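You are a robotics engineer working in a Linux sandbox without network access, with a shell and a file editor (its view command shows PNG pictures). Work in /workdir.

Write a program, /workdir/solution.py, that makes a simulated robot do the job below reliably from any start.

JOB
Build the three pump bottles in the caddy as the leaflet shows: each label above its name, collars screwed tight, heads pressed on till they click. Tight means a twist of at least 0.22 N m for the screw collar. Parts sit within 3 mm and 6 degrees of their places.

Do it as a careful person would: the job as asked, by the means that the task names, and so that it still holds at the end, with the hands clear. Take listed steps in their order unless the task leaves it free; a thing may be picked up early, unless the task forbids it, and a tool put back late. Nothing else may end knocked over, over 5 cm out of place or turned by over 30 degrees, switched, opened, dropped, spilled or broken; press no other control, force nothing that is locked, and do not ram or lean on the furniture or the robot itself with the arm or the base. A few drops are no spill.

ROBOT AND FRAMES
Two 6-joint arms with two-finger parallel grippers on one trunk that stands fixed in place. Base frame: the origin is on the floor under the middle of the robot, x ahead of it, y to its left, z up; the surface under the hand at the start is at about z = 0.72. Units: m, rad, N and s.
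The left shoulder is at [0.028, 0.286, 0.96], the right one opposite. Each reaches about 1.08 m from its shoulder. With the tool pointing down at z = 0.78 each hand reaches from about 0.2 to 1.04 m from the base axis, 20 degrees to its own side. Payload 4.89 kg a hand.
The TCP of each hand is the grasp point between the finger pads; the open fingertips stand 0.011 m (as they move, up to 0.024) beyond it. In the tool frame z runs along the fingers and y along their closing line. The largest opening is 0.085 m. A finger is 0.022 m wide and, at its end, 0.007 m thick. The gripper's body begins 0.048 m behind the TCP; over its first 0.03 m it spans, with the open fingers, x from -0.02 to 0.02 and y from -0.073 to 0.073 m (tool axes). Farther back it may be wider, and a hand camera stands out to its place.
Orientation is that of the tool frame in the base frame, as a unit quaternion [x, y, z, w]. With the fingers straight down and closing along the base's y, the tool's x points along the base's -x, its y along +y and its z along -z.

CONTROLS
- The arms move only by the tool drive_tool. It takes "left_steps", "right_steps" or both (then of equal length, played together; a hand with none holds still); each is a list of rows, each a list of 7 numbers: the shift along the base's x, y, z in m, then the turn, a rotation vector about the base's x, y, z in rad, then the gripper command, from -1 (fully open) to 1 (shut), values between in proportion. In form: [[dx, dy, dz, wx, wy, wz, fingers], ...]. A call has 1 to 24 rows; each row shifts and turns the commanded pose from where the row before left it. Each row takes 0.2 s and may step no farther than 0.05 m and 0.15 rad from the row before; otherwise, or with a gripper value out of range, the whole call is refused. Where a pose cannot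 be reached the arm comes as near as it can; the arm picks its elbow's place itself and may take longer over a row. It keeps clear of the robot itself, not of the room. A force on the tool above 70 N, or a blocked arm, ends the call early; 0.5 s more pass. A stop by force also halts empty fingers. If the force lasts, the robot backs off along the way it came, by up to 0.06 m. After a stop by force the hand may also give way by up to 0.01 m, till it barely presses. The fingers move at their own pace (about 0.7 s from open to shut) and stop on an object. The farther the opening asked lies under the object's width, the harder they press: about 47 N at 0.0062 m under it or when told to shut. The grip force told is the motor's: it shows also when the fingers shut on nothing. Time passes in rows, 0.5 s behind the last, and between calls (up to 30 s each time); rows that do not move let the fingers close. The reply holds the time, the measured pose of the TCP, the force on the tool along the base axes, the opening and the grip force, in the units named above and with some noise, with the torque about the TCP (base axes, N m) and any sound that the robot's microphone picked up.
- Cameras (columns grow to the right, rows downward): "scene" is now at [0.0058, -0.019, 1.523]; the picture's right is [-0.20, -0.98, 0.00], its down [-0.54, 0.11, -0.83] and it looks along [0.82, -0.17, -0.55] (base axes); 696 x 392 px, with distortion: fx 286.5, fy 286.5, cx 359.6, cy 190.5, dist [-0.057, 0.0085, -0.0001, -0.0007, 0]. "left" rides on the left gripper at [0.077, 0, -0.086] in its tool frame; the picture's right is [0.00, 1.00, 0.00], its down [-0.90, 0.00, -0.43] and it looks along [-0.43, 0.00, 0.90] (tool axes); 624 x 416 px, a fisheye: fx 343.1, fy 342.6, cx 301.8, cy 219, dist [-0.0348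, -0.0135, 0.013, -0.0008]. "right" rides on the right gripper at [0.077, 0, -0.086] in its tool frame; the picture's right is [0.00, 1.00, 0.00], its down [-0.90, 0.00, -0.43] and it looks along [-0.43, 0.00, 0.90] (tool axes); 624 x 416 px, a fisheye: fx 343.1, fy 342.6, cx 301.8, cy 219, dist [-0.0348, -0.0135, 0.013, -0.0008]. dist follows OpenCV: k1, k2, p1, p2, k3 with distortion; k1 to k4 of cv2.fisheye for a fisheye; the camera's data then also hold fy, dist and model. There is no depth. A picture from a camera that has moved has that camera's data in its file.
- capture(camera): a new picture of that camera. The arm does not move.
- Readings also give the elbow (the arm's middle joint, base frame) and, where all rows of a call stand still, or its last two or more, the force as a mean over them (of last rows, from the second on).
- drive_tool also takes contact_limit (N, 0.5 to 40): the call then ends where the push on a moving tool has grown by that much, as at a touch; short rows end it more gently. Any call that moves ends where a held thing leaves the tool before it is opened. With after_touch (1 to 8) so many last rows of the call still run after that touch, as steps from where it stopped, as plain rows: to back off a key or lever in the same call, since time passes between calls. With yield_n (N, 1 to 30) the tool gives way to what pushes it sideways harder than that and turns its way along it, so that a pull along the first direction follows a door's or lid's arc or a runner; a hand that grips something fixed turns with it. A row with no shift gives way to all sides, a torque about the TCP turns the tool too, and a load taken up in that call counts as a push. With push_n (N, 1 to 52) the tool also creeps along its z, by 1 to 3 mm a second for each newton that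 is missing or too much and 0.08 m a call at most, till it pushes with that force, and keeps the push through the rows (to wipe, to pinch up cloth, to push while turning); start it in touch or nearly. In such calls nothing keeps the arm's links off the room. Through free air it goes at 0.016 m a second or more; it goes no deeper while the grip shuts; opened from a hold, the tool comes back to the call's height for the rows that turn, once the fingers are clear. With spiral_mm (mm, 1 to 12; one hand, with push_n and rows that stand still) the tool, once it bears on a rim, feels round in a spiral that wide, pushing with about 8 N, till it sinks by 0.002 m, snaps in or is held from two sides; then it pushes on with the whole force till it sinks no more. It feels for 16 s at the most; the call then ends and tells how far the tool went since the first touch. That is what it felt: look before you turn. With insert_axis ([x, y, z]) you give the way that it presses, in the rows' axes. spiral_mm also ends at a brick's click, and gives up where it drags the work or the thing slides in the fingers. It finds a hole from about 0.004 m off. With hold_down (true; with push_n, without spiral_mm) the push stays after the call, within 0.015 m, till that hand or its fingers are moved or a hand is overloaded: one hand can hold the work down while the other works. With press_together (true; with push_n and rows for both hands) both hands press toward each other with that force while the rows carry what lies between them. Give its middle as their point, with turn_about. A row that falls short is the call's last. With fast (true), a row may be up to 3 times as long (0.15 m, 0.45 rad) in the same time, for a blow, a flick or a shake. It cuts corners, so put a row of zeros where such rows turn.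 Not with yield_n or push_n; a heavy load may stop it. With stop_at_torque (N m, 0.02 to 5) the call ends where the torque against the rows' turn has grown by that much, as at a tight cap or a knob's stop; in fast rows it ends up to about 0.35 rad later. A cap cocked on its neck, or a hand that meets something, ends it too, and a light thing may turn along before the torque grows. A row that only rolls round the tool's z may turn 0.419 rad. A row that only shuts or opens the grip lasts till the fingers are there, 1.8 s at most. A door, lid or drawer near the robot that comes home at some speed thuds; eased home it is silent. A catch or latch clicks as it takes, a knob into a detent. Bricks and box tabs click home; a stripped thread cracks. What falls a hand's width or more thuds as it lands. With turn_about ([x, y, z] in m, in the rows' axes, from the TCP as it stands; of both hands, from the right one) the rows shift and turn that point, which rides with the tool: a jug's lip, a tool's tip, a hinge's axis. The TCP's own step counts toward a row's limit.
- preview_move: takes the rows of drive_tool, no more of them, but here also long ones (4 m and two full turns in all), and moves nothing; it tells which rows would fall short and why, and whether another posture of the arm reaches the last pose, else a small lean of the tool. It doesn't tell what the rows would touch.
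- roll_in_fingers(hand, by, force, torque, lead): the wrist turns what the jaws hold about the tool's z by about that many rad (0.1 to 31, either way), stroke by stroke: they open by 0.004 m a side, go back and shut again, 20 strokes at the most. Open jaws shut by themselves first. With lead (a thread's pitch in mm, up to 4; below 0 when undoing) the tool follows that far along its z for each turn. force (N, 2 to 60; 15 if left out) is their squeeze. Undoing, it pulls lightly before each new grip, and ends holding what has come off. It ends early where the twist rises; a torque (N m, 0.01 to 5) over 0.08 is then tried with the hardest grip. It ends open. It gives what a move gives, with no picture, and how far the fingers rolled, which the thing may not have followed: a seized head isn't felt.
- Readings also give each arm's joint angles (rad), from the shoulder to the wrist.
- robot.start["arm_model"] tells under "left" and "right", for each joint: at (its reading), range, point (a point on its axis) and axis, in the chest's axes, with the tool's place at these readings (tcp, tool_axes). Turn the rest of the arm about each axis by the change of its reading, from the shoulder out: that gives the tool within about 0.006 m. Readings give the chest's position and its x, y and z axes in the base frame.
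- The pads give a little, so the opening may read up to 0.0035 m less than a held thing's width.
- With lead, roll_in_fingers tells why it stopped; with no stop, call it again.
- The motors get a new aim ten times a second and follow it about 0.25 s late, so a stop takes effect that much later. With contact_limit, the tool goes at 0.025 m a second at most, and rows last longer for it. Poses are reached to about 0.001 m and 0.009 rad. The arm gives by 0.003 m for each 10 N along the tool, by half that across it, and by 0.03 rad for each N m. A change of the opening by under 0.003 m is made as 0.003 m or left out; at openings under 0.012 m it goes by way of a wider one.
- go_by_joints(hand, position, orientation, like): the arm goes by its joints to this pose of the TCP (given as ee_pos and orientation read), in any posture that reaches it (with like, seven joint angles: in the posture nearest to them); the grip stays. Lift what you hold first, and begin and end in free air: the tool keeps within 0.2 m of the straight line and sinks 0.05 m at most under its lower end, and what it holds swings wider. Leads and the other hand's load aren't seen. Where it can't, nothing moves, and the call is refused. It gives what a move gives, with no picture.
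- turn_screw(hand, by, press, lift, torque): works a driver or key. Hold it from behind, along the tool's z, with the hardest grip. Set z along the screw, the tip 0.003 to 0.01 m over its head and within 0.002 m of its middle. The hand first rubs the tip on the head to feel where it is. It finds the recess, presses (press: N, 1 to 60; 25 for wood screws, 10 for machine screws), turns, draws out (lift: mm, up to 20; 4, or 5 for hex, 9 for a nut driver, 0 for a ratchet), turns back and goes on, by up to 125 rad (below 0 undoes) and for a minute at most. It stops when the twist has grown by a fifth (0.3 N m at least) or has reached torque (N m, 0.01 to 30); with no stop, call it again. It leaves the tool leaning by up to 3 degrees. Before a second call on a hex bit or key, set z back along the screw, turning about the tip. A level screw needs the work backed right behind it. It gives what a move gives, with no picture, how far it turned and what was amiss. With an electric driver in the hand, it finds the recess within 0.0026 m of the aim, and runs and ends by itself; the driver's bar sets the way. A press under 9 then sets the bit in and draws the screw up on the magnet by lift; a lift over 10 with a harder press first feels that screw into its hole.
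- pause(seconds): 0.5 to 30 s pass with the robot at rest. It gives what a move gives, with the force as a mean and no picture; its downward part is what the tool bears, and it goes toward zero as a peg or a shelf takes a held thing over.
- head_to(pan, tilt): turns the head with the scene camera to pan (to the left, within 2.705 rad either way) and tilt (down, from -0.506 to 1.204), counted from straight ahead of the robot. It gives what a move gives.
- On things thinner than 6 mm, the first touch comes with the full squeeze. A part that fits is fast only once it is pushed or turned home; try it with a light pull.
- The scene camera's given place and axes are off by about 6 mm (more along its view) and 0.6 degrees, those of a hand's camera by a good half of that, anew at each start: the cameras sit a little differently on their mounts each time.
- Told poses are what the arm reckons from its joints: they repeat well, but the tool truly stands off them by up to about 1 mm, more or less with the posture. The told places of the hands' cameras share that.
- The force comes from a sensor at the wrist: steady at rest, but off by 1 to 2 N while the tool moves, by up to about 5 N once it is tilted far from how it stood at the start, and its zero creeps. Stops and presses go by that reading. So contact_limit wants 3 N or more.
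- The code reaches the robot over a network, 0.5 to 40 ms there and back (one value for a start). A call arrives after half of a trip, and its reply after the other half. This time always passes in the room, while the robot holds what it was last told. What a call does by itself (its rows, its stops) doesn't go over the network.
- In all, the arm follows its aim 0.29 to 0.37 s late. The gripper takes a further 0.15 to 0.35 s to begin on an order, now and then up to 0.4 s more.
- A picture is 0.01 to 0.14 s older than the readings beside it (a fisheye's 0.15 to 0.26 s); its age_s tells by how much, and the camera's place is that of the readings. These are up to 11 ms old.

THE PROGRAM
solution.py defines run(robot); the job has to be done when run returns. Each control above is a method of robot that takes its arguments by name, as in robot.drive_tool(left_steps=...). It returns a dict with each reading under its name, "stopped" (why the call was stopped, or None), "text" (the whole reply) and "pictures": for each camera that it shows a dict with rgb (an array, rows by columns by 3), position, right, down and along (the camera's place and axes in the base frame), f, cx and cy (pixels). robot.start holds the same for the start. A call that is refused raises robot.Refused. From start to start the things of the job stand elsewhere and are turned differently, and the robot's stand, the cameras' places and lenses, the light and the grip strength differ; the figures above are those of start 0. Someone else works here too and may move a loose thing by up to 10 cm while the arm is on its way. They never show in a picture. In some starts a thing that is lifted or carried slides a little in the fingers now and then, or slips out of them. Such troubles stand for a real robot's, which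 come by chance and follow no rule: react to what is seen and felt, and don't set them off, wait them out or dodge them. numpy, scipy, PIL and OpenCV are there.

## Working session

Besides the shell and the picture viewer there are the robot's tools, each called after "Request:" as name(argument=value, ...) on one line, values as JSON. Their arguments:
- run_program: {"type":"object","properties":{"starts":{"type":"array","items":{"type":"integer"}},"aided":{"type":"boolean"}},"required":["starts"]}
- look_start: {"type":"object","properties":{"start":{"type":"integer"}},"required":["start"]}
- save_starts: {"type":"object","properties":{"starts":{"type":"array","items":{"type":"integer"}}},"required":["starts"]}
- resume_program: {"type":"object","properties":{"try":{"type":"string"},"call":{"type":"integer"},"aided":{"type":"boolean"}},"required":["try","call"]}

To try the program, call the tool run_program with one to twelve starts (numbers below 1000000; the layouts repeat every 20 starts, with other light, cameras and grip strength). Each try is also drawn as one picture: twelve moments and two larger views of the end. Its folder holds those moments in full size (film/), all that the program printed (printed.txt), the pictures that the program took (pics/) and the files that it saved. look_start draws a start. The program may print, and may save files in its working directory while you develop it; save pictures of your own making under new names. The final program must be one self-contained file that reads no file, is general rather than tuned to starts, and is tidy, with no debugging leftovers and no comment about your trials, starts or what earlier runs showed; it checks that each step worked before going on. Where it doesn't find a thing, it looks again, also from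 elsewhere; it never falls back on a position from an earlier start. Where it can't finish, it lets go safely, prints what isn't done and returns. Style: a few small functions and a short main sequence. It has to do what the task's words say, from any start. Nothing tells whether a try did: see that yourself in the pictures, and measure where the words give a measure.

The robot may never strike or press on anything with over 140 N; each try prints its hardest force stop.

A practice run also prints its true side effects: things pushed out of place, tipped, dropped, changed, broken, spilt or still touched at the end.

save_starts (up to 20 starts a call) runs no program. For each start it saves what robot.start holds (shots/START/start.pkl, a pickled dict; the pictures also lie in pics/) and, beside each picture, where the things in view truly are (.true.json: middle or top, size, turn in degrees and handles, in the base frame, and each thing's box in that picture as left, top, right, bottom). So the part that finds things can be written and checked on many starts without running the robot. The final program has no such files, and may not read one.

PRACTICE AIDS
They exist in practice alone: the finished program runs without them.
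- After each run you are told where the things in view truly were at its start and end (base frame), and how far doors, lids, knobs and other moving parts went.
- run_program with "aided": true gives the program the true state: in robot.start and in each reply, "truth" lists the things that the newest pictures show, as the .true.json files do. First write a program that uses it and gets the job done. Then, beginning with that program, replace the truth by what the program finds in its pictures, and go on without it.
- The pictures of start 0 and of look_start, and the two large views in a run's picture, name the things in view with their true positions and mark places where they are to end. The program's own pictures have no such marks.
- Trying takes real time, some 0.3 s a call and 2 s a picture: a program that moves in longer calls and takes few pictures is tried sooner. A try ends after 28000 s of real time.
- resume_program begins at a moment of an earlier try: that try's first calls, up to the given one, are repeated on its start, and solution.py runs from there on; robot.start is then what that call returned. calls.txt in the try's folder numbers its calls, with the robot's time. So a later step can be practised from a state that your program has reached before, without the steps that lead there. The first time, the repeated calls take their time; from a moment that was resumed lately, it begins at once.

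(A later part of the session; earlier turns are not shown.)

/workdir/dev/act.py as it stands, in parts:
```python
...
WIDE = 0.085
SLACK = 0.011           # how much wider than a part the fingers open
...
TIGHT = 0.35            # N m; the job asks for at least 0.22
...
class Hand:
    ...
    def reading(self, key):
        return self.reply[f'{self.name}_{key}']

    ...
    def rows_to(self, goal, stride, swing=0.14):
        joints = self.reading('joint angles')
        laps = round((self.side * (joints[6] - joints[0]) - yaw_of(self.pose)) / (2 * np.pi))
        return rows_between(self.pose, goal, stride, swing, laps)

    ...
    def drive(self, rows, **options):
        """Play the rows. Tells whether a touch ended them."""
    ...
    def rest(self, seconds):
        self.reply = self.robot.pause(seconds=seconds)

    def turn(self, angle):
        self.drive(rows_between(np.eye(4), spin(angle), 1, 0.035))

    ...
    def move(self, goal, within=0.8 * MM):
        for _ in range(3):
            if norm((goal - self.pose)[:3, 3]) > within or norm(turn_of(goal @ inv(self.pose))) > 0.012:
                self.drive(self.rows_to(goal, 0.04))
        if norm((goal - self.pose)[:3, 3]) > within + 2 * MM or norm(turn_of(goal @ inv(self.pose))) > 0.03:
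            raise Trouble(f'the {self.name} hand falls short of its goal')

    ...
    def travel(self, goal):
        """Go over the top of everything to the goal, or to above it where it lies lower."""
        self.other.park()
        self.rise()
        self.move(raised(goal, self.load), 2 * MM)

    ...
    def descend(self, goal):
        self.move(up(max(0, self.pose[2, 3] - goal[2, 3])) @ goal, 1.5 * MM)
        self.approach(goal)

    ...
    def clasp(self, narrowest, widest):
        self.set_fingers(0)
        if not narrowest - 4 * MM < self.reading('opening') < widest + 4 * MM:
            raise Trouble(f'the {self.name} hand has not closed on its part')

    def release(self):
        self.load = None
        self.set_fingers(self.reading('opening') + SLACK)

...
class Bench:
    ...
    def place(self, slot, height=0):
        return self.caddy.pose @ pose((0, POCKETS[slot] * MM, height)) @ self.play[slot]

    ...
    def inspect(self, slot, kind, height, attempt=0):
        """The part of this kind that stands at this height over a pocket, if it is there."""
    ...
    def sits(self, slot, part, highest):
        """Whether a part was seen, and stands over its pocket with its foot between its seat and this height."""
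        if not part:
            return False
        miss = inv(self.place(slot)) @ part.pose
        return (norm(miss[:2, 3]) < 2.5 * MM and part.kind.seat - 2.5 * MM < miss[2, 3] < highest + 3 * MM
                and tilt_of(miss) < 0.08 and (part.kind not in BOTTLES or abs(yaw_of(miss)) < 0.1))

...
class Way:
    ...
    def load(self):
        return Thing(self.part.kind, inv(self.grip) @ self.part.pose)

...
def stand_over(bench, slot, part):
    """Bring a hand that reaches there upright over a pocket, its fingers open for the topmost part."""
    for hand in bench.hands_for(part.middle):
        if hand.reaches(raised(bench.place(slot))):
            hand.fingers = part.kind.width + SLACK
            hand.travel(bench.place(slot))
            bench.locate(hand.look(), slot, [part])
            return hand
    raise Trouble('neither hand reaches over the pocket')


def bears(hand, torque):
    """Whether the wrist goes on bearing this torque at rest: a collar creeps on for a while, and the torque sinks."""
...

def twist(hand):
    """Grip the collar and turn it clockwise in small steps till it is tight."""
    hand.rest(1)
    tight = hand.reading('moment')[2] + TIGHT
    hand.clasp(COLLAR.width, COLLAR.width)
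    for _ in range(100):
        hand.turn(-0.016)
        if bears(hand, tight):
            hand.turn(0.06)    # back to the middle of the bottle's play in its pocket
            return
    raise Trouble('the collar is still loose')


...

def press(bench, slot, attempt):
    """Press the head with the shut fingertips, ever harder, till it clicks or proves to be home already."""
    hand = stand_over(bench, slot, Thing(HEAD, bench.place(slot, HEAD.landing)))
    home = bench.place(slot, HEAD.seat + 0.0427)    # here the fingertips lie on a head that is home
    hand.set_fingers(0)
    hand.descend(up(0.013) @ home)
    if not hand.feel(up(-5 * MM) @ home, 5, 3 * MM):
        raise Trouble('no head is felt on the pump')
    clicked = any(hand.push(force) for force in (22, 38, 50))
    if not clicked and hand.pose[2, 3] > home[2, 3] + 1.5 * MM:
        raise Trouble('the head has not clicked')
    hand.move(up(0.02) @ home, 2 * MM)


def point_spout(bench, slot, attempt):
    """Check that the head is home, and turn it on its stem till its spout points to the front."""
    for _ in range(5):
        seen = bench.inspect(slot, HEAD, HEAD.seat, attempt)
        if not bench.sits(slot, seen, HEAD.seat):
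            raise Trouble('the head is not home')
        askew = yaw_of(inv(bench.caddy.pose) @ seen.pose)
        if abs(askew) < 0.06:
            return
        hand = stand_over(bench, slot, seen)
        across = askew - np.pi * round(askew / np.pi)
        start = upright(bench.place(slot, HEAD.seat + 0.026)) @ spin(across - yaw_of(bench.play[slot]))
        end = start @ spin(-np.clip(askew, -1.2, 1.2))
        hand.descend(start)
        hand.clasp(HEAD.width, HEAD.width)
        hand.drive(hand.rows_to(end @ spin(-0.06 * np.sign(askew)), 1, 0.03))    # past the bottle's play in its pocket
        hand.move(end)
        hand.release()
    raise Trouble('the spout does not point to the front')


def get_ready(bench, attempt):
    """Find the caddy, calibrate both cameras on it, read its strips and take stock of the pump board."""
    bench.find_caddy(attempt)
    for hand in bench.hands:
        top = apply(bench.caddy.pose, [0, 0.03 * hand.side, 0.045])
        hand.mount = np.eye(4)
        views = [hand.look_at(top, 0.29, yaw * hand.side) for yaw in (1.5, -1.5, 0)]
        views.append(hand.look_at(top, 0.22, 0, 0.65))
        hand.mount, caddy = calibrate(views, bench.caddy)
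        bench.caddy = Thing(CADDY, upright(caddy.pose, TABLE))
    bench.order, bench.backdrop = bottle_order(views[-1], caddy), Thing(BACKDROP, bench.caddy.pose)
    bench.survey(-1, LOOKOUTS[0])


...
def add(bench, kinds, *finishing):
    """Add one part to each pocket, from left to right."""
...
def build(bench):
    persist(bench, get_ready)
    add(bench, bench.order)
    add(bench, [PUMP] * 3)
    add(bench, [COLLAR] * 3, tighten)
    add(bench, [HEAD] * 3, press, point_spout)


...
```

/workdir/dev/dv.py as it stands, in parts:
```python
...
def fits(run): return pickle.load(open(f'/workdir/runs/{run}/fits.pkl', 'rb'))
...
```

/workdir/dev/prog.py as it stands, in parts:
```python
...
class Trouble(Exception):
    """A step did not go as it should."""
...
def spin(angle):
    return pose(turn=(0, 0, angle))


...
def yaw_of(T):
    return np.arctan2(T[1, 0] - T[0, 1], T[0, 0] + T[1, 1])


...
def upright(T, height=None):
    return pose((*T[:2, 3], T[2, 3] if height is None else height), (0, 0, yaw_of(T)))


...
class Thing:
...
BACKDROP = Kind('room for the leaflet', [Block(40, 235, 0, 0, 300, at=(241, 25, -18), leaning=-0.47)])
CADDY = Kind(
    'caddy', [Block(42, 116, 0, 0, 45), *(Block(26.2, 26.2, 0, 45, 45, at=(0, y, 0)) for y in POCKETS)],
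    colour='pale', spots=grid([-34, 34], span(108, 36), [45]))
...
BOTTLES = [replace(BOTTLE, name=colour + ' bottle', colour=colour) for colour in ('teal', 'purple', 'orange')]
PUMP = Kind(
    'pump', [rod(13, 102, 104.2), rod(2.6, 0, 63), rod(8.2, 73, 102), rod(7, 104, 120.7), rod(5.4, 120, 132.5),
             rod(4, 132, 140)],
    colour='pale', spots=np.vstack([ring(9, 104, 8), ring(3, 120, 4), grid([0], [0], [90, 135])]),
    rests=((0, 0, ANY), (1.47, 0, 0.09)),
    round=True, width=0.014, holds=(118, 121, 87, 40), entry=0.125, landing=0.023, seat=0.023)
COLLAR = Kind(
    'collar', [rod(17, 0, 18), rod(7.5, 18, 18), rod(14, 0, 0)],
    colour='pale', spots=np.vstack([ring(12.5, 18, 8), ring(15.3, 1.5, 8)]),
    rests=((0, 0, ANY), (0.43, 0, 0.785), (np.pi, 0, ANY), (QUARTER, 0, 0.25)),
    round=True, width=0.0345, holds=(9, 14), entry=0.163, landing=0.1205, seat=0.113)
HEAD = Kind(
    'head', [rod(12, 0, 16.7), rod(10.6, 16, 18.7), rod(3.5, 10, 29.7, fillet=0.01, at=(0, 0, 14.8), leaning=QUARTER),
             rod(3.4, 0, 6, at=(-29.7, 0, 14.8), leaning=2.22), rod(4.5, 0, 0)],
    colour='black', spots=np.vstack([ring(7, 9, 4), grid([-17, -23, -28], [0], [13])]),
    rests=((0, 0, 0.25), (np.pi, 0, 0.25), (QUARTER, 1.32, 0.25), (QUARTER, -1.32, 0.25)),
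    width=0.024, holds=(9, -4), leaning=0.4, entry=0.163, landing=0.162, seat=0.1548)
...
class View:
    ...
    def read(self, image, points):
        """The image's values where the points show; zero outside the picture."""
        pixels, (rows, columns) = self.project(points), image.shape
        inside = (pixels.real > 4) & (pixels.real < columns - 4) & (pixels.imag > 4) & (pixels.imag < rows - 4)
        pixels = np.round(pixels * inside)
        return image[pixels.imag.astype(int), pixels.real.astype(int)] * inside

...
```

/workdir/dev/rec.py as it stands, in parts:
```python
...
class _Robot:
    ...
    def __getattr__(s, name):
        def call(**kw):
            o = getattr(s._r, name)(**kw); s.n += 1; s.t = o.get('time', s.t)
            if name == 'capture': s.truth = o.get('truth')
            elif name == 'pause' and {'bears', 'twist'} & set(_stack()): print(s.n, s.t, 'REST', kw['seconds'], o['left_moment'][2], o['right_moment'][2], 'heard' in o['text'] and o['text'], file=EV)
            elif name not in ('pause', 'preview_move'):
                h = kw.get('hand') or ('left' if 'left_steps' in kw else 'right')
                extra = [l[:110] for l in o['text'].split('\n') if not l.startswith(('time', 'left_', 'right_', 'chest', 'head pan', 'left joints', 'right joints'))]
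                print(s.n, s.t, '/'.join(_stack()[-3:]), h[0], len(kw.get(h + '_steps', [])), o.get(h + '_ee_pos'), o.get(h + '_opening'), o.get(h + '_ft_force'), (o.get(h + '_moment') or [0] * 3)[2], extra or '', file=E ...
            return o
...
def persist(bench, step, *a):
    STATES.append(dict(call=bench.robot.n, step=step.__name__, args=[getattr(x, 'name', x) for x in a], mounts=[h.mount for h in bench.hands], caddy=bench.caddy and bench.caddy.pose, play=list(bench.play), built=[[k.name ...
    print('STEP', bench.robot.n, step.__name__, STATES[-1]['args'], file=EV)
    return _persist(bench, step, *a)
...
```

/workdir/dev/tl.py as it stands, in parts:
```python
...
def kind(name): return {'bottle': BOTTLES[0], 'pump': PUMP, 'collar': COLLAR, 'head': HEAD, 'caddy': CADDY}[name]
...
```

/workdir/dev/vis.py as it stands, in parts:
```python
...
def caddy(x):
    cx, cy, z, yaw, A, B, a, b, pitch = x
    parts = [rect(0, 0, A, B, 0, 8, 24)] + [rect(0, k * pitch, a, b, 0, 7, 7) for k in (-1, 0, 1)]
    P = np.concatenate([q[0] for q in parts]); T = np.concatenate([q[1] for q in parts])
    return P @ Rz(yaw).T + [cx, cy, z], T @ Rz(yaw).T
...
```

Request:
resume_program(try="029_start114", call=688, aided=true)

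```text
start 114: the program crashed; ended at 1512 s after 3 calls; force stops 0; side effects: caddy head2 is still touched; picture: runs/037_start114/film.png
truly, at the start (base frame, m): shower caddy middle [0.734, -0.03, 0.742], turned -92.0 degrees; refill bottle middle [0.805, 0.143, 0.785], turned -90.0 degrees; dip tube pump middle [0.805, -0.214, 0.805], turned -90.0 degrees; refill bottle middle [0.805, 0.289, 0.785], turned -90.0 degrees; dip tube pump middle [0.805, -0.276, 0.805], turned -90.0 degrees; refill bottle middle [0.805, 0.216, 0.785], turned -90.0 degrees; dip tube pump middle [0.805, -0.338, 0.805], turned -90.0 degrees; screw collar middle [0.71, 0.278, 0.738], turned -90.0 degrees; pump head middle [0.708, -0.214, 0.739], turned -90.0 degrees; screw collar middle [0.71, 0.216, 0.738], turned -90.0 degrees; pump head middle [0.708, -0.276, 0.739], turned -90.0 degrees; screw collar middle [0.71, 0.154, 0.738], turned -90.0 degrees; pump head middle [0.708, -0.338, 0.739], turned -90.0 degrees; pump board middle [0.76, -0.276, 0.778], turned -90.0 degrees; bottle board middle [0.76, 0.216, 0.724], turned -90.0 degrees
truly, at the end (base frame, m): shower caddy middle [0.734, -0.03, 0.742], turned -93.0 degrees; refill bottle middle [0.737, 0.044, 0.788], turned -94.0 degrees; dip tube pump middle [0.734, -0.029, 0.813], turned -99.0 degrees; refill bottle middle [0.734, -0.029, 0.788], turned -93.0 degrees; dip tube pump middle [0.738, 0.044, 0.813], turned -96.0 degrees; refill bottle middle [0.73, -0.104, 0.788], turned -93.0 degrees; dip tube pump middle [0.73, -0.104, 0.813], turned -99.0 degrees; screw collar middle [0.73, -0.104, 0.842], turned 69.0 degrees; pump head middle [0.708, -0.214, 0.739], turned -90.0 degrees; screw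 collar middle [0.737, 0.044, 0.842], turned 102.0 degrees; pump head middle [0.708, -0.276, 0.739], turned -90.0 degrees; screw collar middle [0.734, -0.029, 0.842], turned 68.0 degrees; pump head middle [0.726, 0.045, 0.9], turned -93.0 degrees; bottle board middle [0.76, 0.216, 0.724], turned -90.0 degrees; shower set leaflet middle [1.049, 0.001, 0.853], turned -90.0 degrees; pump board middle [0.76, -0.276, 0.778], turned -90.0 degrees
Traceback (most recent call last):
  File "solution.py", line 16, in run
    print('CHANGE', i, s, d)
                          ^
UnboundLocalError: cannot access local variable 'd' where it is not associated with a value
```

```bash
cd /workdir; cat > solution.py <<'E'
import numpy as np
def state(robot):
    T = robot.capture(camera='scene')['truth']
    return {t['name'][-4:]: (t['centre'], t['yaw']) for t in T if 'centre' in t and abs(t['centre'][0] - 0.73) < 0.03 and 0.03 < t['centre'][1] < 0.06}

def run(robot):
    rng = np.random.default_rng(1)
    last, out, d = 68, [], None
    for i in range(50):
        if i == 0:
            r = robot.drive_tool(right_steps=[[0, 0, -0.0005, 0, 0, 0, 1]] * 24, contact_limit=3)
        else:
            r = robot.drive_tool(right_steps=[[0, 0, -0.00183, 0, 0, 0, 1]] * 9, contact_limit=3)
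        z = r['right_ee_pos'][2]
        r = robot.drive_tool(right_steps=[[0, 0, (0.92 - z) / 3, 0, 0, 0, 1]] * 3)
        s = state(robot)
        out.append((int(s['llar'][1]), round(z * 1e3 - 900)))
        if abs(s['llar'][1] - last) > 4:
            print('CHANGE', i, s, d)
        last = s['llar'][1]
        d = rng.normal(0, 0.0008, 2)
        want = np.array(s['llar'][0][:2]) + (-0.012, 0.0006) + d
        step = want - s['head'][0][:2]
        r = robot.drive_tool(right_steps=[[*map(float, step), 0.92 - r['right_ee_pos'][2], 0, 0, 0, 1]])
    print(*(f'{a}/{b}' for a, b in out))
E
```

```text
(no output)
```

Request:
resume_program(try="029_start114", call=688, aided=true)

```text
start 114: the program ran to its end; ended at 1722 s after 200 calls; force stops 0; side effects: caddy head2 is still touched; picture: runs/038_start114/film.png
truly, at the start (base frame, m): shower caddy middle [0.734, -0.03, 0.742], turned -92.0 degrees; refill bottle middle [0.805, 0.143, 0.785], turned -90.0 degrees; dip tube pump middle [0.805, -0.214, 0.805], turned -90.0 degrees; refill bottle middle [0.805, 0.289, 0.785], turned -90.0 degrees; dip tube pump middle [0.805, -0.276, 0.805], turned -90.0 degrees; refill bottle middle [0.805, 0.216, 0.785], turned -90.0 degrees; dip tube pump middle [0.805, -0.338, 0.805], turned -90.0 degrees; screw collar middle [0.71, 0.278, 0.738], turned -90.0 degrees; pump head middle [0.708, -0.214, 0.739], turned -90.0 degrees; screw collar middle [0.71, 0.216, 0.738], turned -90.0 degrees; pump head middle [0.708, -0.276, 0.739], turned -90.0 degrees; screw collar middle [0.71, 0.154, 0.738], turned -90.0 degrees; pump head middle [0.708, -0.338, 0.739], turned -90.0 degrees; pump board middle [0.76, -0.276, 0.778], turned -90.0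 degrees; bottle board middle [0.76, 0.216, 0.724], turned -90.0 degrees
truly, at the end (base frame, m): shower caddy middle [0.734, -0.03, 0.742], turned -93.0 degrees; refill bottle middle [0.737, 0.043, 0.788], turned -93.0 degrees; dip tube pump middle [0.734, -0.029, 0.813], turned -99.0 degrees; refill bottle middle [0.734, -0.029, 0.788], turned -93.0 degrees; dip tube pump middle [0.737, 0.042, 0.813], turned -95.0 degrees; refill bottle middle [0.73, -0.104, 0.788], turned -93.0 degrees; dip tube pump middle [0.73, -0.104, 0.813], turned -99.0 degrees; screw collar middle [0.73, -0.104, 0.842], turned 69.0 degrees; pump head middle [0.708, -0.214, 0.739], turned -90.0 degrees; screw collar middle [0.737, 0.043, 0.842], turned 107.0 degrees; pump head middle [0.708, -0.276, 0.739], turned -90.0 degrees; screw collar middle [0.734, -0.029, 0.842], turned 68.0 degrees; pump head middle [0.724, 0.044, 0.902], turned -92.0 degrees; bottle board middle [0.76, 0.216, 0.724], turned -90.0 degrees; shower set leaflet middle [1.049, 0.001, 0.853], turned -90.0 degrees; pump board middle [0.76, -0.276, 0.778], turned -90.0 degrees
CHANGE 0 {'ttle': ([0.738, 0.045, 0.788], -93.0), 'pump': ([0.738, 0.045, 0.813], -89.0), 'llar': ([0.738, 0.045, 0.842], 82.0), 'head': ([0.725, 0.044, 0.9], -93.0)} None
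CHANGE 1 {'ttle': ([0.738, 0.044, 0.788], -93.0), 'pump': ([0.739, 0.045, 0.813], -88.0), 'llar': ([0.738, 0.044, 0.842], 98.0), 'head': ([0.727, 0.046, 0.9], -92.0)} [0.00027647 0.00065729]
82/12 98/12 98/12 98/12 98/12 99/12 99/11 102/12 103/11 103/12 103/12 103/12 103/12 103/11 104/11 103/12 104/11 103/11 104/11 103/12 103/12 106/12 106/12 106/12 106/11 106/11 106/11 106/11 106/11 106/12 106/11 106/11 106/11 106/11 106/11 106/11 107/11 107/11 107/10 107/11 107/11 107/11 108/11 108/11 109/11 107/11 107/11 107/11 107/11 107/11
```

```bash
cd /workdir; grep -n "def gripper" -A26 dev/see.py; grep -n "^HEAD\|^COLLAR\|^CAMERA" -A5 dev/see.py | head -50; grep -n "def fits_between" -A8 dev/see.py; cat dev/fk.py | head -40; cat dev/build.sh
```

```text
242:def gripper(opening):
243-    half, tip = opening / 2 / MM, 13 * (opening / 0.085) ** 2 - 24
244-    blocks = [Block(20, 42, 0, 48, 78), rod(45, 78, 240)]
245-    for side in (-1, 1):
246-        blocks += [Block(11, 4, 0, tip, tip + 38, at=(0, side * (half + 4), 0)),
247-                   Block(8, 6, 0, tip + 14, tip + 55, at=(0, side * (half + 8), 0)),
248-                   Block(20, 19, 0, tip + 47, 60, at=(0, side * (0.55 * half + 30), 0))]
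249-    return Kind('hand', blocks)
250-
251-
252-QUARTER = np.pi / 2
253-ANY = 7    # a step that leaves only one heading to try
254-POCKETS = (74, 0, -74)
255-LABEL = grid([-25], [-14, 0, 14], [48, 56, 72, 80])
256-BARE_WALL = grid([-25], [-14, 0, 14], [38, 90])
257-CAMERA = Block(11, 25, 0, 0, 35, at=(-77, 0, 86), leaning=0.445)
258-ARM = Kind('parked arm', [rod(110, -20, 400)])
259-BACKDROP = Kind('room for the leaflet', [Block(40, 235, 0, 0, 300, at=(241, 25, -18), leaning=-0.47)])
260-CADDY = Kind(
261-    'caddy', [Block(42, 116, 0, 0, 45), *(Block(26.2, 26.2, 0, 45, 45, at=(0, y, 0)) for y in POCKETS)],
262-    colour='pale', spots=grid([-34, 34], span(108, 36), [45]))
263-RACK = Kind(
264-    'pump board', [Block(80, 100, 0, 0, 9, at=(-45, 0, 0)), Block(25, 97, 0, 110, 117),
265-                   *(Block(25, 3.8, 0, 9, 110, at=(0, y, 0)) for y in (-93.2, 93.2)),
266-                   *(rod(8.7, 117, 117, at=(0, y, 0)) for y in (-62, 0, 62))],
267-    colour='wood', spots=grid([-19, 19], span(90, 30), [117]))
268-BOTTLE = Kind(
257:CAMERA = Block(11, 25, 0, 0, 35, at=(-77, 0, 86), leaning=0.445)
258-ARM = Kind('parked arm', [rod(110, -20, 400)])
259-BACKDROP = Kind('room for the leaflet', [Block(40, 235, 0, 0, 300, at=(241, 25, -18), leaning=-0.47)])
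260-CADDY = Kind(
261-    'caddy', [Block(42, 116, 0, 0, 45), *(Block(26.2, 26.2, 0, 45, 45, at=(0, y, 0)) for y in POCKETS)],
262-    colour='pale', spots=grid([-34, 34], span(108, 36), [45]))
--
280:COLLAR = Kind(
281-    'collar', [rod(17, 0, 18), rod(7.5, 18, 18), rod(14, 0, 0)],
282-    colour='pale', spots=np.vstack([ring(12.5, 18, 8), ring(15.3, 1.5, 8)]),
283-    rests=((0, 0, ANY), (0.43, 0, 0.785), (np.pi, 0, ANY), (QUARTER, 0, 0.25)),
284-    round=True, width=0.0345, holds=(9, 14), entry=0.163, landing=0.1205, seat=0.113)
285:HEAD = Kind(
286-    'head', [rod(12, 0, 16.7), rod(10.6, 16, 18.7), rod(3.5, 10, 29.7, fillet=0.01, at=(0, 0, 14.8), leaning=QUARTER),
287-             rod(3.4, 0, 6, at=(-29.7, 0, 14.8), leaning=2.22), rod(4.5, 0, 0)],
288-    colour='black', spots=np.vstack([ring(7, 9, 4), grid([-17, -23, -28], [0], [13])]),
289-    rests=((0, 0, 0.25), (np.pi, 0, 0.25), (QUARTER, 1.32, 0.25), (QUARTER, -1.32, 0.25)),
290-    width=0.024, holds=(9, -4), leaning=0.4, entry=0.163, landing=0.162, seat=0.1548)
227:def fits_between(points, things, margin):
228-    """Whether the points keep this far from all the things."""
229-    return not any(thing.touches(points, margin).any() for thing in things)
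230-
231-
232-def joined(things):
233-    """Several things as one, in the frame of the first."""
234-    blocks = []
235-    for thing in things:
from dv import *
import glob, os
class Fake:
    start = {}
    class Refused(Exception): pass
def bench_at(run, i):
    e = log(run)[i]; S = fits(run)[1]
    st = [s for s in S if s['call'] <= e['call']][-1]
    if st['caddy'] is None: st = S[1]
    b = Bench(Fake()); b.caddy = Thing(CADDY, st["caddy"]); b.backdrop = Thing(BACKDROP, S[1]["caddy"]); b.play = list(st['play']); b.built = [[KINDS[k] for k in ks] for ks in st['built']]
    return b, st
def tname(kind): return {'pump board': 'pump board'}.get(kind.name) or NAMES[kind.name.split()[-1]]
def centre(t): return (t.shell.min(0) + t.shell.max(0)) / 2
def nearest(e, t):
    c = [x for x in e['truth'] if x.get('name') == tname(t.kind) and 'centre' in x]
    if not c: return None, 9
    x = min(c, key=lambda x: norm((np.array(x['centre']) - centre(t))[:2]))
    return x, norm((np.array(x['centre']) - centre(t))[:2])
def show(t): return '%s %s head %.0f tilt %.0f q %.2f' % (t.kind.name, (centre(t) * 1e3).round(), np.degrees(heading_of(t.pose)), np.degrees(tilt_of(t.pose)), t.quality)
#!/bin/bash
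cd /workdir/dev; cat see.py act.py > prog.py
if [ "$1" = dev ]; then cat prog.py rec.py $2 > ../solution.py; else cp prog.py ../solution.py; fi
python -m py_compile ../solution.py && wc -l ../solution.py
```

```bash
cd /workdir; python - <<'E'
import re
s = open('dev/act.py').read()
def rep(a, b):
    global s
    assert s.count(a) == 1, a
    s = s.replace(a, b)
rep('''    """Bring a hand that reaches there upright over a pocket, its fingers open for the topmost part."""''',
    '''    """Bring a hand that reaches there upright over a pocket and this topmost part, its fingers open."""''')
rep("hand.fingers = part.kind.width + SLACK\n            hand.travel(bench.place(slot))", "hand.fingers = COLLAR.width + SLACK\n            hand.travel(bench.place(slot))")
i, j = s.index('def twist(hand):'), s.index('def press(bench')
s = s[:i] + '''def stroke(hand):
    """Grip the collar and turn it clockwise in small steps, for one short stroke. Tells whether it got tight."""
    hand.rest(1)
    torque = hand.reading('moment')[2] + TIGHT
    hand.clasp(COLLAR.width, COLLAR.width)
    for _ in range(56):
        hand.turn(-0.016)
        tight = bears(hand, torque)
        if tight:
            break
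    hand.turn(0.06)    # back to the middle of the bottle's play in its pocket
    hand.release()
    return tight


def twist(bench, hand, slot):
    """Twist a collar tight, in strokes that keep the fingers off the spout of a head."""
    for _ in range(4):
        hand.descend(bench.place(slot, COLLAR.seat + 0.026) @ spin(0.4))
        if stroke(hand):
            return
    raise Trouble('the collar is still loose')


def tighten(bench, slot, attempt):
    """Run the collar down its thread with a light grip, then twist it tight."""
    hand = stand_over(bench, slot, Thing(COLLAR, bench.place(slot, COLLAR.landing)))
    hand.descend(bench.place(slot, COLLAR.landing + 0.025))
    hand.reply = bench.robot.roll_in_fingers(hand=hand.name, by=22, force=7, torque=0.08, lead=3)
    hand.move(bench.place(slot, COLLAR.seat + 0.026))
    twist(bench, hand, slot)
    if not bench.sits(slot, bench.inspect(slot, COLLAR, COLLAR.seat, attempt), COLLAR.seat):
        raise Trouble('the collar is not screwed down')


''' + s[j:]
i, j = s.index('def point_spout('), s.index('def get_ready(')
s = s[:i] + '''def point_spout(bench, hand, slot, askew):
    """Turn a head back on its stem by the angle by which its spout misses the front."""
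    across = askew - np.pi * round(askew / np.pi)
    start = upright(bench.place(slot, HEAD.seat + 0.026)) @ spin(across - yaw_of(bench.play[slot]))
    end = start @ spin(-np.clip(askew, -1.2, 1.2))
    hand.descend(start)
    hand.clasp(HEAD.width, HEAD.width)
    hand.drive(hand.rows_to(end @ spin(-0.06 * np.sign(askew)), 1, 0.03))    # past the bottle's play in its pocket
    hand.move(end)
    hand.release()


def finish(bench, slot, attempt):
    """Work on a head can loosen its collar, and twisting the collar can turn the head: see to both till both hold."""
    tight = False
    for _ in range(8):
        head = bench.inspect(slot, HEAD, HEAD.seat, attempt)
        if not bench.sits(slot, head, HEAD.seat):
            raise Trouble('the head is not home')
        askew = yaw_of(inv(bench.caddy.pose) @ head.pose)
        if abs(askew) > 0.06:
            point_spout(bench, stand_over(bench, slot, head), slot, askew)
            tight = False
        elif not tight:
            twist(bench, stand_over(bench, slot, head), slot)
            tight = True
        else:
            return
    raise Trouble('the spout does not stay pointed to the front')


''' + s[j:]
rep('add(bench, [HEAD] * 3, press, point_spout)', 'add(bench, [HEAD] * 3, press, finish)')
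open('dev/act.py', 'w').write(s)
E
sed -i "s/{'bears', 'twist'}/{'bears', 'stroke'}/" dev/rec.py
cat > dev/mkres.py <<'E'
"""mkres.py RUN CALL -> dev/res.py: restores the Bench of that run at the STEP with this call number."""
import pickle, sys, numpy as np
S = pickle.load(open(f'/workdir/runs/{sys.argv[1]}/fits.pkl', 'rb'))[1]
st = [s for s in S if s['call'] <= int(sys.argv[2])][-1]
L = lambda a: 'np.array(%r)' % np.asarray(a).tolist()
open('/workdir/dev/res.py', 'w').write(f'''
def restore(bench):
    K = {{k.name: k for k in (*BOTTLES, PUMP, COLLAR, HEAD)}}
    bench.caddy = Thing(CADDY, {L(st['caddy'])}); bench.backdrop = Thing(BACKDROP, {L(S[1]['caddy'])})
    bench.play = list({L(st['play'])}); bench.built = [[K[k] for k in ks] for ks in {st['built']!r}]
    bench.order = [b[0] for b in bench.built] if all(bench.built) else BOTTLES
    for h, m in zip(bench.hands, {L(st['mounts'])}): h.mount = m; h.fingers = min(WIDE, h.reading('opening'))
''')
print(st['step'], st['args'], st['built'])
E
python dev/mkres.py 029_start114 823
cat > dev/x6.py <<'E'

def build(bench):
    restore(bench)
    bench.built[2].append(HEAD)
    for slot in range(3):
        bench.built[slot].pop()
        persist(bench, finish, slot)
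        bench.built[slot].append(HEAD)
E
dev/build.sh dev "res.py x6.py"
```

```text
point_spout [2] [['teal bottle', 'pump', 'collar', 'head'], ['purple bottle', 'pump', 'collar', 'head'], ['orange bottle', 'pump', 'collar']]
1323 ../solution.py
```

Request:
resume_program(try="029_start114", call=823, aided=true)

```text
start 114: the program ran to its end; ended at 2087 s after 196 calls; force stops 0; side effects: none; picture: runs/039_start114/film.png
truly, at the start (base frame, m): shower caddy middle [0.734, -0.03, 0.742], turned -92.0 degrees; refill bottle middle [0.805, 0.143, 0.785], turned -90.0 degrees; dip tube pump middle [0.805, -0.214, 0.805], turned -90.0 degrees; refill bottle middle [0.805, 0.289, 0.785], turned -90.0 degrees; dip tube pump middle [0.805, -0.276, 0.805], turned -90.0 degrees; refill bottle middle [0.805, 0.216, 0.785], turned -90.0 degrees; dip tube pump middle [0.805, -0.338, 0.805], turned -90.0 degrees; screw collar middle [0.71, 0.278, 0.738], turned -90.0 degrees; pump head middle [0.708, -0.214, 0.739], turned -90.0 degrees; screw collar middle [0.71, 0.216, 0.738], turned -90.0 degrees; pump head middle [0.708, -0.276, 0.739], turned -90.0 degrees; screw collar middle [0.71, 0.154, 0.738], turned -90.0 degrees; pump head middle [0.708, -0.338, 0.739], turned -90.0 degrees; pump board middle [0.76, -0.276, 0.778], turned -90.0 degrees; bottle board middle [0.76, 0.216, 0.724], turned -90.0 degrees
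truly, at the end (base frame, m): shower caddy middle [0.734, -0.03, 0.742], turned -93.0 degrees; refill bottle middle [0.737, 0.045, 0.788], turned -93.0 degrees; dip tube pump middle [0.735, -0.029, 0.813], turned -99.0 degrees; refill bottle middle [0.735, -0.029, 0.788], turned -93.0 degrees; dip tube pump middle [0.738, 0.045, 0.813], turned -102.0 degrees; refill bottle middle [0.73, -0.104, 0.788], turned -93.0 degrees; dip tube pump middle [0.73, -0.103, 0.813], turned -99.0 degrees; screw collar middle [0.73, -0.104, 0.842], turned 68.0 degrees; pump head middle [0.718, -0.103, 0.884], turned -93.0 degrees; screw collar middle [0.737, 0.045, 0.842], turned 67.0 degrees; pump head middle [0.722, -0.028, 0.884], turned -94.0 degrees; screw collar middle [0.735, -0.029, 0.842], turned 67.0 degrees; pump head middle [0.726, 0.046, 0.884], turned -93.0 degrees; pump board middle [0.76, -0.276, 0.778], turned -90.0 degrees
teal bottle: built
purple bottle: built
orange bottle: built
```

```bash
cd /workdir; grep -v "REST\|stroke/turn" runs/039_start114/ev.txt | cut -c1-170
```

```text
STEP 0 finish [0]
2 1728.5 travel/move/drive r 4 [0.7132, 0.0444, 0.9851] 0.0851 [0.2, 0.4, -0.7] -0.06 
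4 PIC 0 finish/inspect/look_at/look_at
      fit 0 track locate caddy [735.7 -30.7 720.3] yaw -2.7 tilt 0.0 q 0.62  0.6s
      fit 0 track locate teal bottle [740.1  44.  732.1] yaw -3.5 tilt 0.0 q 0.74  0.1s
      fit 0 track inspect head [740.6  43.9 876.5] yaw -3.7 tilt 0.4 q 0.65  1.4s
6 1733.3 travel/move/drive r 4 [0.7407, 0.0446, 0.9337] 0.0451 [0.0, -0.2, 0.5] -0.01 
8 PIC 1 finish/stand_over
      fit 1 track locate caddy [735.5 -30.4 720.2] yaw -2.6 tilt 0.0 q 0.62  0.7s
      fit 1 track locate teal bottle [739.8  44.5 732.1] yaw -3.1 tilt 0.0 q 0.68  0.2s
9 1736.5 descend/move/drive r 3 [0.7399, 0.0443, 0.9335] 0.0451 [1.1, -0.4, 0.3] -0.01 
10 1740.2 approach/feel/drive r 15 [0.7404, 0.0443, 0.8588] 0.0451 [1.0, -0.3, 1.2] 0.0 
12 1743.0 clasp/set_fingers/drive r 1 [0.7404, 0.0443, 0.8589] 0.0347 [1.0, -0.6, 1.5] 0.0 
92 1907.2 release/set_fingers/drive r 1 [0.7401, 0.0445, 0.8587] 0.0456 [0.6, -0.9, -0.3] -0.01 
94 1908.7 look_at/rise/drive r 4 [0.7398, 0.0444, 0.9335] 0.0456 [0.9, -0.9, -0.3] -0.02 
95 1910.4 travel/move/drive r 5 [0.7136, 0.0443, 0.9852] 0.0851 [1.2, 0.0, -0.2] -0.04 
97 PIC 2 finish/inspect/look_at/look_at
      fit 2 track locate caddy [735.6 -30.  720.2] yaw -2.8 tilt 0.0 q 0.63  0.5s
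      fit 2 track locate teal bottle [740.1  45.  732.1] yaw -3.0 tilt 0.0 q 0.72  0.1s
      fit 2 track inspect head [740.4  45.1 876.4] yaw -8.9 tilt 0.3 q 0.68  1.1s
99 1914.7 travel/move/drive r 4 [0.7398, 0.0449, 0.9338] 0.0451 [0.7, -1.0, 0.4] -0.01 
101 PIC 3 finish/stand_over
      fit 3 track locate caddy [735.4 -30.  720.1] yaw -2.8 tilt 0.0 q 0.62  0.6s
      fit 3 track locate teal bottle [739.8  45.  732. ] yaw -2.9 tilt 0.0 q 0.70  0.1s
102 1917.4 descend/move/drive r 1 [0.7397, 0.0449, 0.9339] 0.0451 [-0.7, -1.2, 0.3] -0.01 
103 1919.4 approach/feel/drive r 7 [0.7397, 0.0452, 0.9008] 0.0451 [0.9, -0.6, 0.4] -0.01 
104 1921.5 clasp/set_fingers/drive r 1 [0.7397, 0.0452, 0.9009] 0.024 [0.8, -0.7, 0.5] -0.01 
105 1923.4 finish/point_spout/drive r 6 [0.7395, 0.0449, 0.901] 0.024 [0.1, -0.7, 0.2] -0.05 
106 1924.2 point_spout/move/drive r 1 [0.7393, 0.0447, 0.9009] 0.024 [-0.1, -1.5, 2.1] 0.04 
107 1925.5 release/set_fingers/drive r 1 [0.7403, 0.0454, 0.9001] 0.0347 [1.0, -0.9, 0.0] -0.01 
109 1926.6 look_at/rise/drive r 2 [0.7403, 0.0456, 0.9344] 0.0347 [0.6, -0.4, 0.1] -0.03 
110 1928.7 travel/move/drive r 4 [0.7124, 0.0453, 0.985] 0.0851 [1.7, 0.3, -0.3] -0.06 
112 PIC 4 finish/inspect/look_at/look_at
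      fit 4 track locate caddy [735.5 -30.3 720.2] yaw -2.7 tilt 0.0 q 0.60  0.5s
      fit 4 track locate teal bottle [739.4  44.8 732.1] yaw -2.9 tilt 0.0 q 0.71  0.1s
      fit 4 track inspect head [739.8  44.8 876.3] yaw -2.7 tilt 0.4 q 0.68  1.2s
114 1933.1 travel/move/drive r 4 [0.74, 0.0443, 0.9342] 0.0451 [1.0, -0.9, 0.3] -0.01 
116 PIC 5 finish/stand_over
      fit 5 track locate caddy [735.4 -30.2 720.1] yaw -2.7 tilt 0.0 q 0.59  0.5s
      fit 5 track locate teal bottle [739.1  44.9 732. ] yaw -2.6 tilt 0.0 q 0.70  0.1s
117 1936.1 descend/move/drive r 3 [0.739, 0.0451, 0.934] 0.0451 [0.4, -0.4, 0.7] -0.01 
118 1940.0 approach/feel/drive r 16 [0.7394, 0.0454, 0.8591] 0.0451 [0.4, -0.3, -0.2] 0.0 
120 1943.4 clasp/set_fingers/drive r 1 [0.7393, 0.0454, 0.8592] 0.0339 [0.3, -0.3, 0.0] 0.0 
129 1964.7 release/set_fingers/drive r 1 [0.7396, 0.045, 0.8588] 0.0448 [1.0, -0.6, 0.3] -0.01 
131 1966.2 look_at/rise/drive r 4 [0.7393, 0.0448, 0.9337] 0.0448 [0.2, -1.1, -0.1] 0.0 
132 1968.1 travel/move/drive r 6 [0.712, 0.045, 0.985] 0.0848 [0.7, -0.1, -0.7] -0.04 
134 PIC 6 finish/inspect/look_at/look_at
      fit 6 track locate caddy [735.5 -30.1 720.2] yaw -2.8 tilt 0.0 q 0.62  0.5s
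      fit 6 track locate teal bottle [739.1  45.1 732.1] yaw -3.0 tilt 0.0 q 0.73  0.1s
      fit 6 track inspect head [739.6  45.2 876.1] yaw -2.9 tilt 0.4 q 0.68  1.2s
STEP 134 finish [1]
136 1972.2 travel/move/drive r 2 [0.7099, -0.0291, 0.9852] 0.0848 [1.2, 0.5, 0.1] -0.06 
138 PIC 7 finish/inspect/look_at/look_at
      fit 7 track locate caddy [735.6 -29.7 720.1] yaw -2.8 tilt 0.0 q 0.62  0.5s
      fit 7 track locate purple bottle [736.6 -29.1 732. ] yaw -3.1 tilt 0.0 q 0.74  0.1s
      fit 7 track inspect head [737.  -29.3 876.1] yaw -3.9 tilt 0.2 q 0.64  1.2s
140 1976.6 travel/move/drive r 4 [0.737, -0.0293, 0.9347] 0.0461 [-0.1, -0.7, 0.4] -0.01 
142 PIC 8 finish/stand_over
      fit 8 track locate caddy [735.4 -29.4 720.2] yaw -2.8 tilt 0.0 q 0.58  0.6s
      fit 8 track locate purple bottle [736.4 -28.8 732. ] yaw -2.6 tilt 0.0 q 0.68  0.1s
143 1979.7 descend/move/drive r 3 [0.7368, -0.0282, 0.9344] 0.0461 [0.1, -1.0, 0.1] 0.0 
144 1983.6 approach/feel/drive r 16 [0.7364, -0.0282, 0.8589] 0.0461 [0.9, -1.2, 0.9] 0.0 
146 1987.0 clasp/set_fingers/drive r 1 [0.7365, -0.0283, 0.8591] 0.0339 [0.9, -1.3, 0.9] 0.01 
158 2014.3 release/set_fingers/drive r 1 [0.7363, -0.0285, 0.8592] 0.0448 [1.2, -0.8, -0.2] -0.01 
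160 2015.6 look_at/rise/drive r 3 [0.7361, -0.0285, 0.9341] 0.0448 [0.3, -1.0, 0.3] -0.02 
161 2017.5 travel/move/drive r 6 [0.7099, -0.0286, 0.9851] 0.0848 [0.7, 0.3, -0.7] -0.06 
163 PIC 9 finish/inspect/look_at/look_at
      fit 9 track locate caddy [735.7 -29.4 720.2] yaw -2.8 tilt 0.0 q 0.59  0.5s
      fit 9 track locate purple bottle [736.4 -29.1 732.1] yaw -3.3 tilt 0.0 q 0.73  0.1s
      fit 9 track inspect head [736.6 -29.3 876.3] yaw -4.2 tilt 0.4 q 0.69  1.3s
STEP 163 finish [2]
165 2021.7 travel/move/drive r 2 [0.7064, -0.1048, 0.9847] 0.0848 [1.0, 0.0, 0.2] -0.03 
167 PIC 10 finish/inspect/look_at/look_at
      fit 10 track locate caddy [735.6 -28.9 720.2] yaw -2.9 tilt 0.0 q 0.61  0.6s
      fit 10 track locate orange bottle [ 732.9 -104.   732. ] yaw -3.1 tilt 0.0 q 0.75  0.1s
      fit 10 track inspect head [ 733.  -103.5  875.9] yaw -3.0 tilt 0.4 q 0.67  1.4s
169 2026.4 travel/move/drive r 4 [0.7326, -0.1036, 0.9346] 0.0461 [0.7, -1.8, 0.3] 0.0 
171 PIC 11 finish/stand_over
      fit 11 track locate caddy [735.4 -28.8 720.2] yaw -2.9 tilt 0.0 q 0.57  0.7s
      fit 11 track locate orange bottle [ 732.6 -103.9  732.1] yaw -2.9 tilt 0.0 q 0.71  0.1s
172 2029.6 descend/move/drive r 3 [0.7326, -0.1039, 0.9336] 0.0461 [0.3, -1.0, 0.2] 0.0 
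173 2033.3 approach/feel/drive r 15 [0.7329, -0.1041, 0.8591] 0.0461 [-0.1, -1.2, 0.4] 0.01 
175 2036.7 clasp/set_fingers/drive r 1 [0.7329, -0.104, 0.8593] 0.0344 [0.1, -1.3, 0.6] 0.01 
188 2074.5 release/set_fingers/drive r 1 [0.7328, -0.1036, 0.8596] 0.0451 [0.6, -0.7, 0.2] 0.0 
190 2075.8 look_at/rise/drive r 3 [0.7329, -0.1036, 0.9339] 0.0451 [0.4, -1.5, -0.5] -0.01 
191 2077.7 travel/move/drive r 6 [0.7055, -0.1042, 0.9847] 0.0851 [0.9, -0.7, -0.8] -0.01 
193 PIC 12 finish/inspect/look_at/look_at
      fit 12 track locate caddy [735.6 -28.8 720.2] yaw -3.2 tilt 0.0 q 0.58  0.6s
      fit 12 track locate orange bottle [ 732.2 -103.8  732.1] yaw -3.2 tilt 0.0 q 0.75  0.1s
      fit 12 track inspect head [ 732.4 -103.3  875.9] yaw -3.3 tilt 0.4 q 0.66  1.4s
196 2086.7 park/move/drive r 10 [0.5001, -0.4398, 1.0193] 0.0851 [0.8, -0.5, 0.3] 0.0 
```

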